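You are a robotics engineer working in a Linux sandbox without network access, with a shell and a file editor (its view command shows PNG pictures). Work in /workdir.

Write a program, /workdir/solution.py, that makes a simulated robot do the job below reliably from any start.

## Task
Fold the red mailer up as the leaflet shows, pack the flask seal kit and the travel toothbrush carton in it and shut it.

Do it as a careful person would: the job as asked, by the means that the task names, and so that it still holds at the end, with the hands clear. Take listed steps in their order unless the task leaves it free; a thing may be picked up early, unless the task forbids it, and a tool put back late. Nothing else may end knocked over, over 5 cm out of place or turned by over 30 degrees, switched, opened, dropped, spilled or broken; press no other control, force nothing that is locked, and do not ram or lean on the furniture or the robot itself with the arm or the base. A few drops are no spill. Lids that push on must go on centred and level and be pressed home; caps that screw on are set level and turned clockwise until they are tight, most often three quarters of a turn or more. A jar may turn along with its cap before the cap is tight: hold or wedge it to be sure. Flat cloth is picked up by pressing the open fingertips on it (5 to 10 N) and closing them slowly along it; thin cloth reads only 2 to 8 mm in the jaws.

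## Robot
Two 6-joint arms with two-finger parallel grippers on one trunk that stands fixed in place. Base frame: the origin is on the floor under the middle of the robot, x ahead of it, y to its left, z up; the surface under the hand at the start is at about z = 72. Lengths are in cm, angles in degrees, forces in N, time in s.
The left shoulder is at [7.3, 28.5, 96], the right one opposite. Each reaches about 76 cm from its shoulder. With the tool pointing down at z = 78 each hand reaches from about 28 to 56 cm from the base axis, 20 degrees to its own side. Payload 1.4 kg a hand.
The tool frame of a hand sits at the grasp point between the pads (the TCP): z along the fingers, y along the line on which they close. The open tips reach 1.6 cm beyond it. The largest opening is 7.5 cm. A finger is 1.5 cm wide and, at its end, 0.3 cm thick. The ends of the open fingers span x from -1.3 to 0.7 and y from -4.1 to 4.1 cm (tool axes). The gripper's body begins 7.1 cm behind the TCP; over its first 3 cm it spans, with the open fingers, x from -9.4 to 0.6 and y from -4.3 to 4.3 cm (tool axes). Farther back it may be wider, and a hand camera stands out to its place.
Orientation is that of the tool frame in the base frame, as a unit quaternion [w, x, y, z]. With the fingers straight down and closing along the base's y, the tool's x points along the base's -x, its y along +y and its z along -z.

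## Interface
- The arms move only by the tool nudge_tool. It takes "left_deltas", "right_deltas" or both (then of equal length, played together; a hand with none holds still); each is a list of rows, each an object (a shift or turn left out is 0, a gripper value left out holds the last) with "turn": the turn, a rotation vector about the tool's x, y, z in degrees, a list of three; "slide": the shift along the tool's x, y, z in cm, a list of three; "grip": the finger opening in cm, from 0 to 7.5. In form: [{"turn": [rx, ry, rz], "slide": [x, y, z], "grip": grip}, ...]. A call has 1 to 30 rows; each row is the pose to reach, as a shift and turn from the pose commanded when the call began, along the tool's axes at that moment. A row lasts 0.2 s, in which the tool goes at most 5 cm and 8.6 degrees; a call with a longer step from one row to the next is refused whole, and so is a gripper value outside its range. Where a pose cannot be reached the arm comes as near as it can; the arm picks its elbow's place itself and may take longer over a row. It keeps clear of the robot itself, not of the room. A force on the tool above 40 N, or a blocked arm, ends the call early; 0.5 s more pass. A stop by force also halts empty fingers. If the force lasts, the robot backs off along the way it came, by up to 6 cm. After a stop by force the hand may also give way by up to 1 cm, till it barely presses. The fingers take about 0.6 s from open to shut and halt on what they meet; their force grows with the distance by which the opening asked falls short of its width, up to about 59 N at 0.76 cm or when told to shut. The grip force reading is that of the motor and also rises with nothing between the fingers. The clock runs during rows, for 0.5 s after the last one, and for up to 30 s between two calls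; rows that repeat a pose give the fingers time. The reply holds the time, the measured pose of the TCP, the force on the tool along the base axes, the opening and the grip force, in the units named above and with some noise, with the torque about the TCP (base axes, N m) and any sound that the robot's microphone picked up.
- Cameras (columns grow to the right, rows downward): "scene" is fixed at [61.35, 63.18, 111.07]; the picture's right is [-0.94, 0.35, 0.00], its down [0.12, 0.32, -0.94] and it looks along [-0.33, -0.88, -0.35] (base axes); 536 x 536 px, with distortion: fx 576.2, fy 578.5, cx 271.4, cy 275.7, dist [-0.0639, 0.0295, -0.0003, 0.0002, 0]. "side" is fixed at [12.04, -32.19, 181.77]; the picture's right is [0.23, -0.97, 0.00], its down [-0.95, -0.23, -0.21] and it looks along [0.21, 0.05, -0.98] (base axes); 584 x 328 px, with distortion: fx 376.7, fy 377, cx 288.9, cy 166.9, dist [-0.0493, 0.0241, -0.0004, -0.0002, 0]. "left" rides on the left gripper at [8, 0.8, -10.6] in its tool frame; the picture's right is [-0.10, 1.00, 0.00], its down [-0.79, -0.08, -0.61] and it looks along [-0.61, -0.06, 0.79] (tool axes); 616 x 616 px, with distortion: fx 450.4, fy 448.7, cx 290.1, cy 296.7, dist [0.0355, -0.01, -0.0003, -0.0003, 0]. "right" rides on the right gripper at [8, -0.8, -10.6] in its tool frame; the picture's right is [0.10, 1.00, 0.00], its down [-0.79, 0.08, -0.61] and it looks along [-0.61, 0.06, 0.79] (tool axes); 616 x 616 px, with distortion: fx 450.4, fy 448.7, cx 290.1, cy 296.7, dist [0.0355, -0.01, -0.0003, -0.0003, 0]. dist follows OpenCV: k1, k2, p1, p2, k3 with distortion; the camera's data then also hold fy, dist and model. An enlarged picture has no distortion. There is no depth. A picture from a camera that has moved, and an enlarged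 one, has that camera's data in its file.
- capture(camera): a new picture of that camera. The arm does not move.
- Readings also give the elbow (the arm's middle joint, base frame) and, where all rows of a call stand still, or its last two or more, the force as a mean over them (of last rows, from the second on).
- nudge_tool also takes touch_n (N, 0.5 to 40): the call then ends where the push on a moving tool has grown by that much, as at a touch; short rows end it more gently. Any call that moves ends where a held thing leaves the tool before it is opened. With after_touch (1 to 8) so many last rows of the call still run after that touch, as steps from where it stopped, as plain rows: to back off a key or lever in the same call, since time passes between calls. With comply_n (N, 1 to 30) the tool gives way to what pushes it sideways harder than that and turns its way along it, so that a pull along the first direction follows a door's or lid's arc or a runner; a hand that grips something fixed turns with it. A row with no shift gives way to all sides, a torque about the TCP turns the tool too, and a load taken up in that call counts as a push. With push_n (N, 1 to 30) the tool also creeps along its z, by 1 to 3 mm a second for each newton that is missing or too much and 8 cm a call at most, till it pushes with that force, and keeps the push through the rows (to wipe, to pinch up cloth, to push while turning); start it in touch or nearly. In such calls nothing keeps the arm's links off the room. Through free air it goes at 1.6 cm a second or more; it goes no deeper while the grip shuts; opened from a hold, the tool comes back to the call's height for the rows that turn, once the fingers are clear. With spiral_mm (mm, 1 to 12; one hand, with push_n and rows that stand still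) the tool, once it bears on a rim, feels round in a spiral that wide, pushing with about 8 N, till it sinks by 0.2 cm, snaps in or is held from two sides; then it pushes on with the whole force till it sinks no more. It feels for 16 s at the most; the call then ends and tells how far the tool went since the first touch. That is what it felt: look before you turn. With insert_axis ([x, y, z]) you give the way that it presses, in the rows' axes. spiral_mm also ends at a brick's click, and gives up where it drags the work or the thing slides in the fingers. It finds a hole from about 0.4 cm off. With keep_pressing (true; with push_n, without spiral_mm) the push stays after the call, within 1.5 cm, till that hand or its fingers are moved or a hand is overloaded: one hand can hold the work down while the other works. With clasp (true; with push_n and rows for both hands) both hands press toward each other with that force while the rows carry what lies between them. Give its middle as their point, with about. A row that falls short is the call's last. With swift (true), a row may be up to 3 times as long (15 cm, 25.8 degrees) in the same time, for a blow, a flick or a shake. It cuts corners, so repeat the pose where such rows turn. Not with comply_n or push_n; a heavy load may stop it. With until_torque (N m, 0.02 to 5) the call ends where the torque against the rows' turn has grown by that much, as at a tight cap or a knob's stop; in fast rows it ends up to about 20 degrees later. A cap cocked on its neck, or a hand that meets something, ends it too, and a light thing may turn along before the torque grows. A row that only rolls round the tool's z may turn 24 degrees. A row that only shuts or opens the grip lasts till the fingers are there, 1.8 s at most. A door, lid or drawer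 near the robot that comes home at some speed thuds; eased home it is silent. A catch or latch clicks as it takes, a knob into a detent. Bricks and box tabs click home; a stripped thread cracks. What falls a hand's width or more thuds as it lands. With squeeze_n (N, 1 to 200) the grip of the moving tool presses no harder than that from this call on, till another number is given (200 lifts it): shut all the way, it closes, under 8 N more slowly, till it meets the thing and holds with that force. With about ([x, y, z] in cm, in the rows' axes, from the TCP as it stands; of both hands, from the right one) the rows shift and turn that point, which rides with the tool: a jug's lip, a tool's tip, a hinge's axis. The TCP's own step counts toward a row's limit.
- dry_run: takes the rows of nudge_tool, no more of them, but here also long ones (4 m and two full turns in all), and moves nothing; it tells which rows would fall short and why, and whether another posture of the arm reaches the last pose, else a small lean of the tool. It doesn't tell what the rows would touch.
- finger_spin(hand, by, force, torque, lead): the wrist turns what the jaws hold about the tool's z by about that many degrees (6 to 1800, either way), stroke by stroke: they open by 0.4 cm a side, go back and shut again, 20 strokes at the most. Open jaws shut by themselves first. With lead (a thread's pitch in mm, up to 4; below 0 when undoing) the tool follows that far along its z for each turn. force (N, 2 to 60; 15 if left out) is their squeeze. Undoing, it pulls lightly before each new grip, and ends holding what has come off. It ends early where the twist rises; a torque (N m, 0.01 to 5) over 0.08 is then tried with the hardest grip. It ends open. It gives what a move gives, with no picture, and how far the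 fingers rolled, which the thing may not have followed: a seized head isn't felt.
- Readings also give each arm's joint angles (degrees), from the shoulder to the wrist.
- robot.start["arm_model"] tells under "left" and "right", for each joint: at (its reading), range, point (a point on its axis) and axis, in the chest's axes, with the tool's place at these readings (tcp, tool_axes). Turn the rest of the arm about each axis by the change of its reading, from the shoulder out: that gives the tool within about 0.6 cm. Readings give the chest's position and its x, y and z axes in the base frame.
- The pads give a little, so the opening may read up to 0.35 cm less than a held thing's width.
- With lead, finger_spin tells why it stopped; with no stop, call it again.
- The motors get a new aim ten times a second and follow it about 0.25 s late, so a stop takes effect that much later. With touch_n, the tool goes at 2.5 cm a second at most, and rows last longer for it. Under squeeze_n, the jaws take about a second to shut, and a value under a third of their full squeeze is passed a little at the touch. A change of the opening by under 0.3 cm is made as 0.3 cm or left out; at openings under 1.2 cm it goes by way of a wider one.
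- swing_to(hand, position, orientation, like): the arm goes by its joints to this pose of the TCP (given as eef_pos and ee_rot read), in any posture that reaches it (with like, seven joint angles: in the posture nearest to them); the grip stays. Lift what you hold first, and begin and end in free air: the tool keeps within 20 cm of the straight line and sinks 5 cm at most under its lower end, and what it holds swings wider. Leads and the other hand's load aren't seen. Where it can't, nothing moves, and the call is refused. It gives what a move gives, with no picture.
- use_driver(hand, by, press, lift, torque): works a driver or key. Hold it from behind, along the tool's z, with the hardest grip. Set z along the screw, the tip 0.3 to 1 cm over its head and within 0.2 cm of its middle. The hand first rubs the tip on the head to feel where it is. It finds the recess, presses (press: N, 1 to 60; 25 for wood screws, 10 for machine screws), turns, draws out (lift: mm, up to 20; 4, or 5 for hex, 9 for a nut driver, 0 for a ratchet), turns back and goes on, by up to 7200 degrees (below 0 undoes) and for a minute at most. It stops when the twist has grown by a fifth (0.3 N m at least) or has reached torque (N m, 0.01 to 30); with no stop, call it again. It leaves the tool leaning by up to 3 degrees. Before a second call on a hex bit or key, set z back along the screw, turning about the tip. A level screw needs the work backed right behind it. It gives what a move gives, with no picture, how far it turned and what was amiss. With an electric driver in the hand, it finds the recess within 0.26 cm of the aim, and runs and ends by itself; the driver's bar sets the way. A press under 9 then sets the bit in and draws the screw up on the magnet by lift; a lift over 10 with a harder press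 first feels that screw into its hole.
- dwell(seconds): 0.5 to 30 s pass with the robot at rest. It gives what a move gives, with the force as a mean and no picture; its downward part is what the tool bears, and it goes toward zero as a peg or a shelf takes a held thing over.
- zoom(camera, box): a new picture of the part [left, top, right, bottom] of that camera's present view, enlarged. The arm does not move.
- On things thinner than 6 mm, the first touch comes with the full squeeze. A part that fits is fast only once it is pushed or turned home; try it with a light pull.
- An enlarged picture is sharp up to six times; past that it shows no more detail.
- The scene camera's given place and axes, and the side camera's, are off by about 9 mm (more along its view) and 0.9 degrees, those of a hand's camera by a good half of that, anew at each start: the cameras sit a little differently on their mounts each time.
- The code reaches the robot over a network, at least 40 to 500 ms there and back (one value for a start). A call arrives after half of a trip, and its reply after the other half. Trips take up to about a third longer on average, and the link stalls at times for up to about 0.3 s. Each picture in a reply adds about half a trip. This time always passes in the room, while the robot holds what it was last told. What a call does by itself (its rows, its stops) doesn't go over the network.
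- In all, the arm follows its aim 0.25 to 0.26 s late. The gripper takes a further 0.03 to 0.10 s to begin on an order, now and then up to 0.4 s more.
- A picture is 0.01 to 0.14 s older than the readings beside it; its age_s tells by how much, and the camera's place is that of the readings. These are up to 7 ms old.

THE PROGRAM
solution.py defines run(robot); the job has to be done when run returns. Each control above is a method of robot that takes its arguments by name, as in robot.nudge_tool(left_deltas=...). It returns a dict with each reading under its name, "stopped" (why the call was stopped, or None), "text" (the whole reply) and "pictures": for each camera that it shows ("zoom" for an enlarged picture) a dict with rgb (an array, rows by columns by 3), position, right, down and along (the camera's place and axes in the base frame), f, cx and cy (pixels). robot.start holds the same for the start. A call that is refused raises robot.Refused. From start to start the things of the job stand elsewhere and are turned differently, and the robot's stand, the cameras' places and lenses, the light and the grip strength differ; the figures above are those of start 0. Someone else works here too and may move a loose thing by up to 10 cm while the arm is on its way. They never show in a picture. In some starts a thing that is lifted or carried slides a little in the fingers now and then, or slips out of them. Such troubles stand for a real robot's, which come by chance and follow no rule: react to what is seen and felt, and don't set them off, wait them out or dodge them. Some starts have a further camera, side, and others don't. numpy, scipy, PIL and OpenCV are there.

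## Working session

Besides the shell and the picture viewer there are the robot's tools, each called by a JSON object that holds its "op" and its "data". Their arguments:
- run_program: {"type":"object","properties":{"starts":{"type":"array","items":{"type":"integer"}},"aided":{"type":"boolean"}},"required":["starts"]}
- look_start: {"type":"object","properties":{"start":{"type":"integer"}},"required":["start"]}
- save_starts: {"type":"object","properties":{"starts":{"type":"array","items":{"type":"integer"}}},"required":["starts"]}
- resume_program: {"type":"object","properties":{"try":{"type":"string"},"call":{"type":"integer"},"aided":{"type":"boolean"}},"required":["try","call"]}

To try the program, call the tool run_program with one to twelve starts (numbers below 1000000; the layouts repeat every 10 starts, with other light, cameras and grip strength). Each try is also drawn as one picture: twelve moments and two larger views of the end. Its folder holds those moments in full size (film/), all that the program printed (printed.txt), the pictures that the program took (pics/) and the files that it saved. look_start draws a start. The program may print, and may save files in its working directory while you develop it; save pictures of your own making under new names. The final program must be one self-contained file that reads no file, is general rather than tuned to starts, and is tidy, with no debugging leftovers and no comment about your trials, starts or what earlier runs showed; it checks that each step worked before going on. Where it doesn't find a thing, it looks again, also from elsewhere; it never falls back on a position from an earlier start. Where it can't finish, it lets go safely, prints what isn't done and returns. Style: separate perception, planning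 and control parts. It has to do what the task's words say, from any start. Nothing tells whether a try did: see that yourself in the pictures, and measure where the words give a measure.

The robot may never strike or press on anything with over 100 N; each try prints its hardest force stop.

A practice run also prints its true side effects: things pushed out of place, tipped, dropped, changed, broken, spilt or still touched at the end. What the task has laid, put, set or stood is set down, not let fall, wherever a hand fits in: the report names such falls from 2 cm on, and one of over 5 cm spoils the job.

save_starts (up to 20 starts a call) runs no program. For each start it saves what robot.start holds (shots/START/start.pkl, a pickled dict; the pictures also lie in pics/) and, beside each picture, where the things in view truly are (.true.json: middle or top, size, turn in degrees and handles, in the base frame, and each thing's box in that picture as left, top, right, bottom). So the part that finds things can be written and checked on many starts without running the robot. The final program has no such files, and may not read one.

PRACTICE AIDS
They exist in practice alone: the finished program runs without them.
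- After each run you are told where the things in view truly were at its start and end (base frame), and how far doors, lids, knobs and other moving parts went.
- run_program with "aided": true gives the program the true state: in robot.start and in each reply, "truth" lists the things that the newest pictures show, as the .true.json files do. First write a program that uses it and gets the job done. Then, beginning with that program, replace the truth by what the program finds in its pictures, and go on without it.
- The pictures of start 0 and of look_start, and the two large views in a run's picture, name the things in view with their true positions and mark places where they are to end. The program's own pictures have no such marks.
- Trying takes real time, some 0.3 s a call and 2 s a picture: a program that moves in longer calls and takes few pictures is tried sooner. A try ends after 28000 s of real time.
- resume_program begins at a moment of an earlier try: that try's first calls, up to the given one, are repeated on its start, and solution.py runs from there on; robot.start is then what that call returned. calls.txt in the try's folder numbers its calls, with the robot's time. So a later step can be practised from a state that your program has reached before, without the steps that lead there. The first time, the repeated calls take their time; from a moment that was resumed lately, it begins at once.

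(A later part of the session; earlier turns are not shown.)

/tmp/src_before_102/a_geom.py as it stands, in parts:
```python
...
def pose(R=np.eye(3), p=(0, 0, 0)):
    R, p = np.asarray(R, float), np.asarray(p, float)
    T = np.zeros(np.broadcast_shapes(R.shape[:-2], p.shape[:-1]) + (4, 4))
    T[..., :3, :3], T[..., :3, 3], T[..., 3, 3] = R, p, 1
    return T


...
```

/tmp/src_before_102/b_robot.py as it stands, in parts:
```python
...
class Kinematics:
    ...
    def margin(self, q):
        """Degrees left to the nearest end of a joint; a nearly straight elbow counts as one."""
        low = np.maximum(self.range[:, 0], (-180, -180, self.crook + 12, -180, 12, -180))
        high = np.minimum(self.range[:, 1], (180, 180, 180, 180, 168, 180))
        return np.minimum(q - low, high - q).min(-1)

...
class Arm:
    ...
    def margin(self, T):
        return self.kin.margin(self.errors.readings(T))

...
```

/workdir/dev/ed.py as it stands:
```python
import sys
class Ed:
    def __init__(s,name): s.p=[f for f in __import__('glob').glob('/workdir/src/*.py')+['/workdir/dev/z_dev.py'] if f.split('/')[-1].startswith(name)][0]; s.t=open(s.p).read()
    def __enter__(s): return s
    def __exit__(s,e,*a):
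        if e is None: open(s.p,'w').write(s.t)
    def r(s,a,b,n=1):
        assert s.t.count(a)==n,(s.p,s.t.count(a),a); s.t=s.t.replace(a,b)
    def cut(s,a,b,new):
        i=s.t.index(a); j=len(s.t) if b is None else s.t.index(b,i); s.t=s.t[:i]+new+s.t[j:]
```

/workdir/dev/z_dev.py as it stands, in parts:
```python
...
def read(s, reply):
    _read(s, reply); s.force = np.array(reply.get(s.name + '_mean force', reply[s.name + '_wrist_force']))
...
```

```bash
cd /workdir; cat > /tmp/e.py <<'E'
exec(open('dev/ed.py').read())
with Ed('g_') as e:
    e.r("""        ease = arm.margin(poses @ grasp).clip(max=25)
""","""        drawn_back = poses @ grasp @ pose(p=(0, 0, -5))
        ease = arm.margin(poses @ grasp).clip(max=25) * (arm.margin(drawn_back) > 1)
""")
E
python3 /tmp/e.py; (python3 dev/mock3.py 57 67 77 & python3 dev/mock3.py 60 61 62; wait); dev/mk "LAST=9"; cat dev/z_dev.py | head -120
```

```text
  q _bend_flap [ 38.  44. 138. -92.  88. -85.] [-1.  1.  1.  5. -0.  2.]
60 46s; 57 47s; 61 38s; 67 42s; 62 42s; 
margin _bend_flap:-4.3 _turn/go:3.7 look/go:4.0
table _carry:-0.7 _lift_side:0.4
zone _fold_ear/go:-0.5 _fold_ear:-0.5
arms _press_home:1.6 _bend_flap:1.9
77 50s; 
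margin _bend_flap/go:3.4 _bend_flap:4.0
table _carry:-0.7 _lift_side:0.4
zone _fold_ear/go:-1.2 _fold_ear:-1.2
arms _press_home:1.2 _press_home/go:1.7 _bend_flap:1.9


# ---- development harness: logs truth beside the estimates, and saves what each look had
import pickle, time, traceback, sys
def log(*a):
    s = ' '.join(str(np.round(x, 2).tolist()) if isinstance(x, (np.ndarray, float, tuple)) else str(x) for x in a)
    for name in ['verbose.txt'] + ['log.txt'] * (DEV.get('verbose') or not s.startswith('      ')):
        with open(name, 'a') as f: f.write(s + '\n')
NAMES = {'front wall':'front','back wall':'back','lid':'lid','tuck flap':'flap'}
for _s,_l in (('left','L'),('right','R')):
    for _a,_b in (('front ear','front_ear'),('back ear','back_ear'),('outer wall','outer'),('wall top','top'),('inner wall','inner'),('lid wing','wing')): NAMES[_s+' '+_a]=_b+_l
def short(n): return n.replace('front_ear','fe').replace('back_ear','be').replace('outer','o').replace('inner','i').replace('top','t').replace('wing','w')
def where(): return ' '.join('%s:%d' % (f.name, f.lineno) for f in traceback.extract_tb(sys.exc_info()[2])[-4:])
def caller(): return next((f.name for f in traceback.extract_stack()[::-1] if f.name.startswith('_') and f.name not in ('_track_mailer', '_send', '_anchor', '_run_code', '_run_module_as_main', '_mailer_view')), '')
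DEV = dict(verbose=False, n=0, base=0, truth={}, fresh={}, looks=[], gauge=np.eye(4), t=0)
Rig0, Lookout0 = Rig, Lookout
_read = Arm.read
def read(s, reply):
    _read(s, reply); s.force = np.array(reply.get(s.name + '_mean force', reply[s.name + '_wrist_force']))
Arm.read = read
class DevRig(Rig):
    def call(s, control, **kw):
        DEV['n'] += 1
        r = Rig0.call(s, control, **kw); DEV['t'] = r.get('t', DEV['t'])
        if control in ('capture', 'zoom'):
            fresh = {t['name']: t for t in r.get('truth') or []}; DEV['truth'].update(fresh); DEV['last'] = fresh
        for l in r['text'].split('\n'):
            if l and not l.startswith(('t:','left_','right_','chest','taken','head pan')) and 'joints allow' not in l and 'times; it has' not in l and 'stops so far' not in l and not l.startswith('stopped in'): log('>>', DEV['n'], caller(), l[:200])
        if r.get('stopped'): log('stopped', r['stopped'][:200])
        return r
    def picture(s, camera):
        p = Rig0.picture(s, camera); p.truth = DEV['last']
        p.record = dict(camera=camera, n=DEV['n'], truth=p.truth, arms=[(a.name, a.errors.values, a.pose, a.opening) for a in s.arms])
        return p
    def play(s, paths, *args, **kw):
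        Rig0.play(s, paths, *args, **kw)
        g = arms_gap(*[a.balls(a.aim, a.opening) for a in s.arms])
        if g < 0.9: log('   !! arms gap', float(g), caller())
        if s.room.mailer is not None and 'go' not in [f.name for f in traceback.extract_stack()[-4:]]:
            B = s.room.mailer.pose
            for a in paths: log('     ', DEV['n'], a.name[0], 'at', np.round(apply(inv(B) @ a.pose, a.point), 1), 'aim', np.round(apply(inv(B) @ a.aim, a.point), 1), 'F', np.round(a.force @ B[:3, :3]).astype(int), 'o', a.opening)
            if SPY and DEV.get('verbose') and 'settle' not in [f.name for f in traceback.extract_stack()[-4:]]:
                seen = {}
                for c in SPY.split(): s.call('capture', camera=c); seen.update(DEV['last'])
                P, ang, tilt = true_state(seen); old = DEV.setdefault('spied', {})
                new = {k: a for k, a in ang.items() if abs(a - old.get(k, 0)) > 1.6}; old.update(new); D = inv(B) @ P if P is not None else np.eye(4)
                log('          true', '(%.1f %.1f %.0f)' % (D[0, 3], D[1, 3], bearing(D[0, 0], D[1, 0])), 'tilt%d' % tilt if tilt else '', ' '.join('%s=%.0f' % (short(k), a) for k, a in sorted(new.items())), packed_state(seen))
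def packed_state(seen):
    t = seen.get('red mailer'); s = ''
    for a in (KIT, CARTON):
        i = seen.get(a.name)
        if i and t:
            c = apply(inv(on_table(*t['centre'][:2], t['yaw'])), i['centre'])
            if abs(c[0]) < 12 and abs(c[1]) < 8: s += ' %s(%.1f %.1f %.1f %d%s)' % (a.hue[0], *c, wrap(2 * (i['yaw'] - t['yaw'])) / 2, ' tilt%d' % i['tilt'] if i.get('tilt') else '')
    return s
def true_state(seen):
    ang = {NAMES.get(n[11:], n): t['now'] for n, t in seen.items() if 'now' in t and n.startswith('red mailer')}
    t = seen.get('red mailer')
    return (None if t is None else DEV['gauge'] @ on_table(*t['centre'][:2], t['yaw'])), ang, (t or {}).get('tilt')
_pick_up = pick_up
def pick_up(rig, arm, item, grasp, lead):
    held = _pick_up(rig, arm, item, grasp, lead); DEV['held'] = (item, held); in_hand_log(rig, arm, 'lifted'); return held
def in_hand_log(rig, arm, tag):
    item, held = DEV['held']; p = rig.picture(arm.name); t = p.truth.get((KIT if item.size[0] < 9 else CARTON).name)
    DEV.setdefault('hands', []).append(dict(p.record, item=tuple(item), held=held, gauge=DEV['gauge'])); pickle.dump(DEV['hands'], open('hands.pkl', 'wb'))
    if t: log('   in hand', tag, DEV['n'], np.round(apply(inv(arm.pose @ inv(held)), apply(DEV['gauge'], t['centre'])), 1), 'tilt', t.get('tilt'), 'o', arm.opening)
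    else: log('   in hand', tag, 'unseen', arm.opening)
_settle = Rig0.settle
def settle(s, arm, *a):
    r = _settle(s, arm, *a)
    if arm.load is not NO_LOAD: in_hand_log(s, arm, 'over')
    return r
DevRig.settle = settle
class DevLookout(Lookout):
    def survey(s):
        Lookout0.survey(s)
        t = DEV['truth'].get('red mailer'); b = s.room.mailer
        if t: DEV['gauge'] = b.pose @ inv(on_table(*t['centre'][:2], t['yaw'])); log('blank', DEV['cal'], b.x, b.y, b.yaw, 'true', t['centre'], t['yaw'])
        pass
    def item(s, article):
        it = Lookout0.item(s, article); t = DEV['truth'].get(article.name)
        if t: log('#%d' % DEV['n'], article.hue, it.pose[:2, 3], 'err', it.pose[:2, 3] - apply(DEV['gauge'], t['centre'])[:2], '%.0f' % (wrap(2 * (bearing(*it.pose[:2, 0]) - t['yaw'] - bearing(*DEV['gauge'][:2, 0]))) / 2), it.size)
        return it
    def still_there(s, arm, article):
        r = Lookout0.still_there(s, arm, article)
        if not r: log('   NOT still there', DEV['n'])
        return r
    def inside(s, article):
        r = Lookout0.inside(s, article); log('   inside', article.hue, r is not None, r, DEV['n'], packed_state(DEV['last'])); return r
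Rig, Lookout = DevRig, DevLookout
_track_mailer = track_mailer
def track_mailer(e, pictures, doubts):
    box, v = _track_mailer(e, pictures, doubts)
    seen = {}
    for p in pictures: seen.update(p.truth)
    P, ang, tilt = true_state(seen); txt = ''
    if P is not None:
        D = inv(P) @ box.pose; txt = 'err(%.1f %.1f %.0f)%s' % (D[0, 3], D[1, 3], bearing(D[0, 0], D[1, 0]), ' tilt%d' % tilt if tilt else '')
    show = [k for k in PANELS if k in ang and (k in doubts or abs(box.angles[k] - ang[k]) > 3.5)]
    log('#%d' % DEV['n'], caller(), 'box %.1f %.1f %.0f' % (box.x, box.y, box.yaw), txt, '' if v.sound else 'BAD', ' '.join('%s=%.0f/%.0f' % (short(k), box.angles[k], ang[k]) for k in show if k in doubts or k[:3] not in ('top', 'inn') or abs(box.angles[k] - ang[k]) > 11), packed_state(seen))
    DEV['looks'].append(dict(pictures=[p.record for p in pictures], expected=(e.x, e.y, e.yaw, e.angles), doubts=doubts, gauge=DEV['gauge'], got=(box.x, box.y, box.yaw, box.angles), caller=caller()))
    pickle.dump(DEV['looks'], open('looks.pkl', 'wb'))
    return box, v
_calibrate = calibrate
def calibrate(arms, sightings, box):
    r = _calibrate(arms, sightings, box); DEV.setdefault('cal', []).append((len(sightings), round(float(r[2].max()), 1))); return r
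class DevJob(Job):
    def until(s, done, action, tries=3, **doubts):
        def logged(attempt):
            name = getattr(action, 'func', action).__name__; s.save()
            log('==', name, [getattr(a, 'hue', getattr(a, 'place', a)) for a in getattr(action, 'args', ())], attempt, 'call', DEV['n'], 't', DEV['t'])
            DEV['verbose'] = bool(name in VERBOSE)
            DEV['actions'] = DEV.get('actions', 0) + 1
            if DEV['actions'] > ACTIONS: raise StopIteration
            try: action(attempt)
            except Trouble as e: log('TROUBLE', e, where()); raise
            finally: DEV['verbose'] = False
        Job.until(s, done, logged, tries, **doubts)
    def save(s):
        b = s.box
```

```bash
cd /workdir; grep -n "drawn_back" src/g_moves.py solution.py | head; grep -n "for squeeze in" solution.py; tail -3 solution.py; ls runs | tail -3
```

```text
src/g_moves.py:284:        drawn_back = poses @ grasp @ pose(p=(0, 0, -5))
src/g_moves.py:285:        ease = arm.margin(poses @ grasp).clip(max=25) * (arm.margin(drawn_back) > 1)
solution.py:1482:        drawn_back = poses @ grasp @ pose(p=(0, 0, -5))
solution.py:1483:        ease = arm.margin(poses @ grasp).clip(max=25) * (arm.margin(drawn_back) > 1)
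2088:        for squeeze in (15, 20, 13):
    job.save(); log('DONE call', DEV['n'], 't', DEV['t'])
RESUME=None; LAST=9; VERBOSE=(); SPY=None; ACTIONS=999
LAST=9
099_start46
100_start43
101_start46
```

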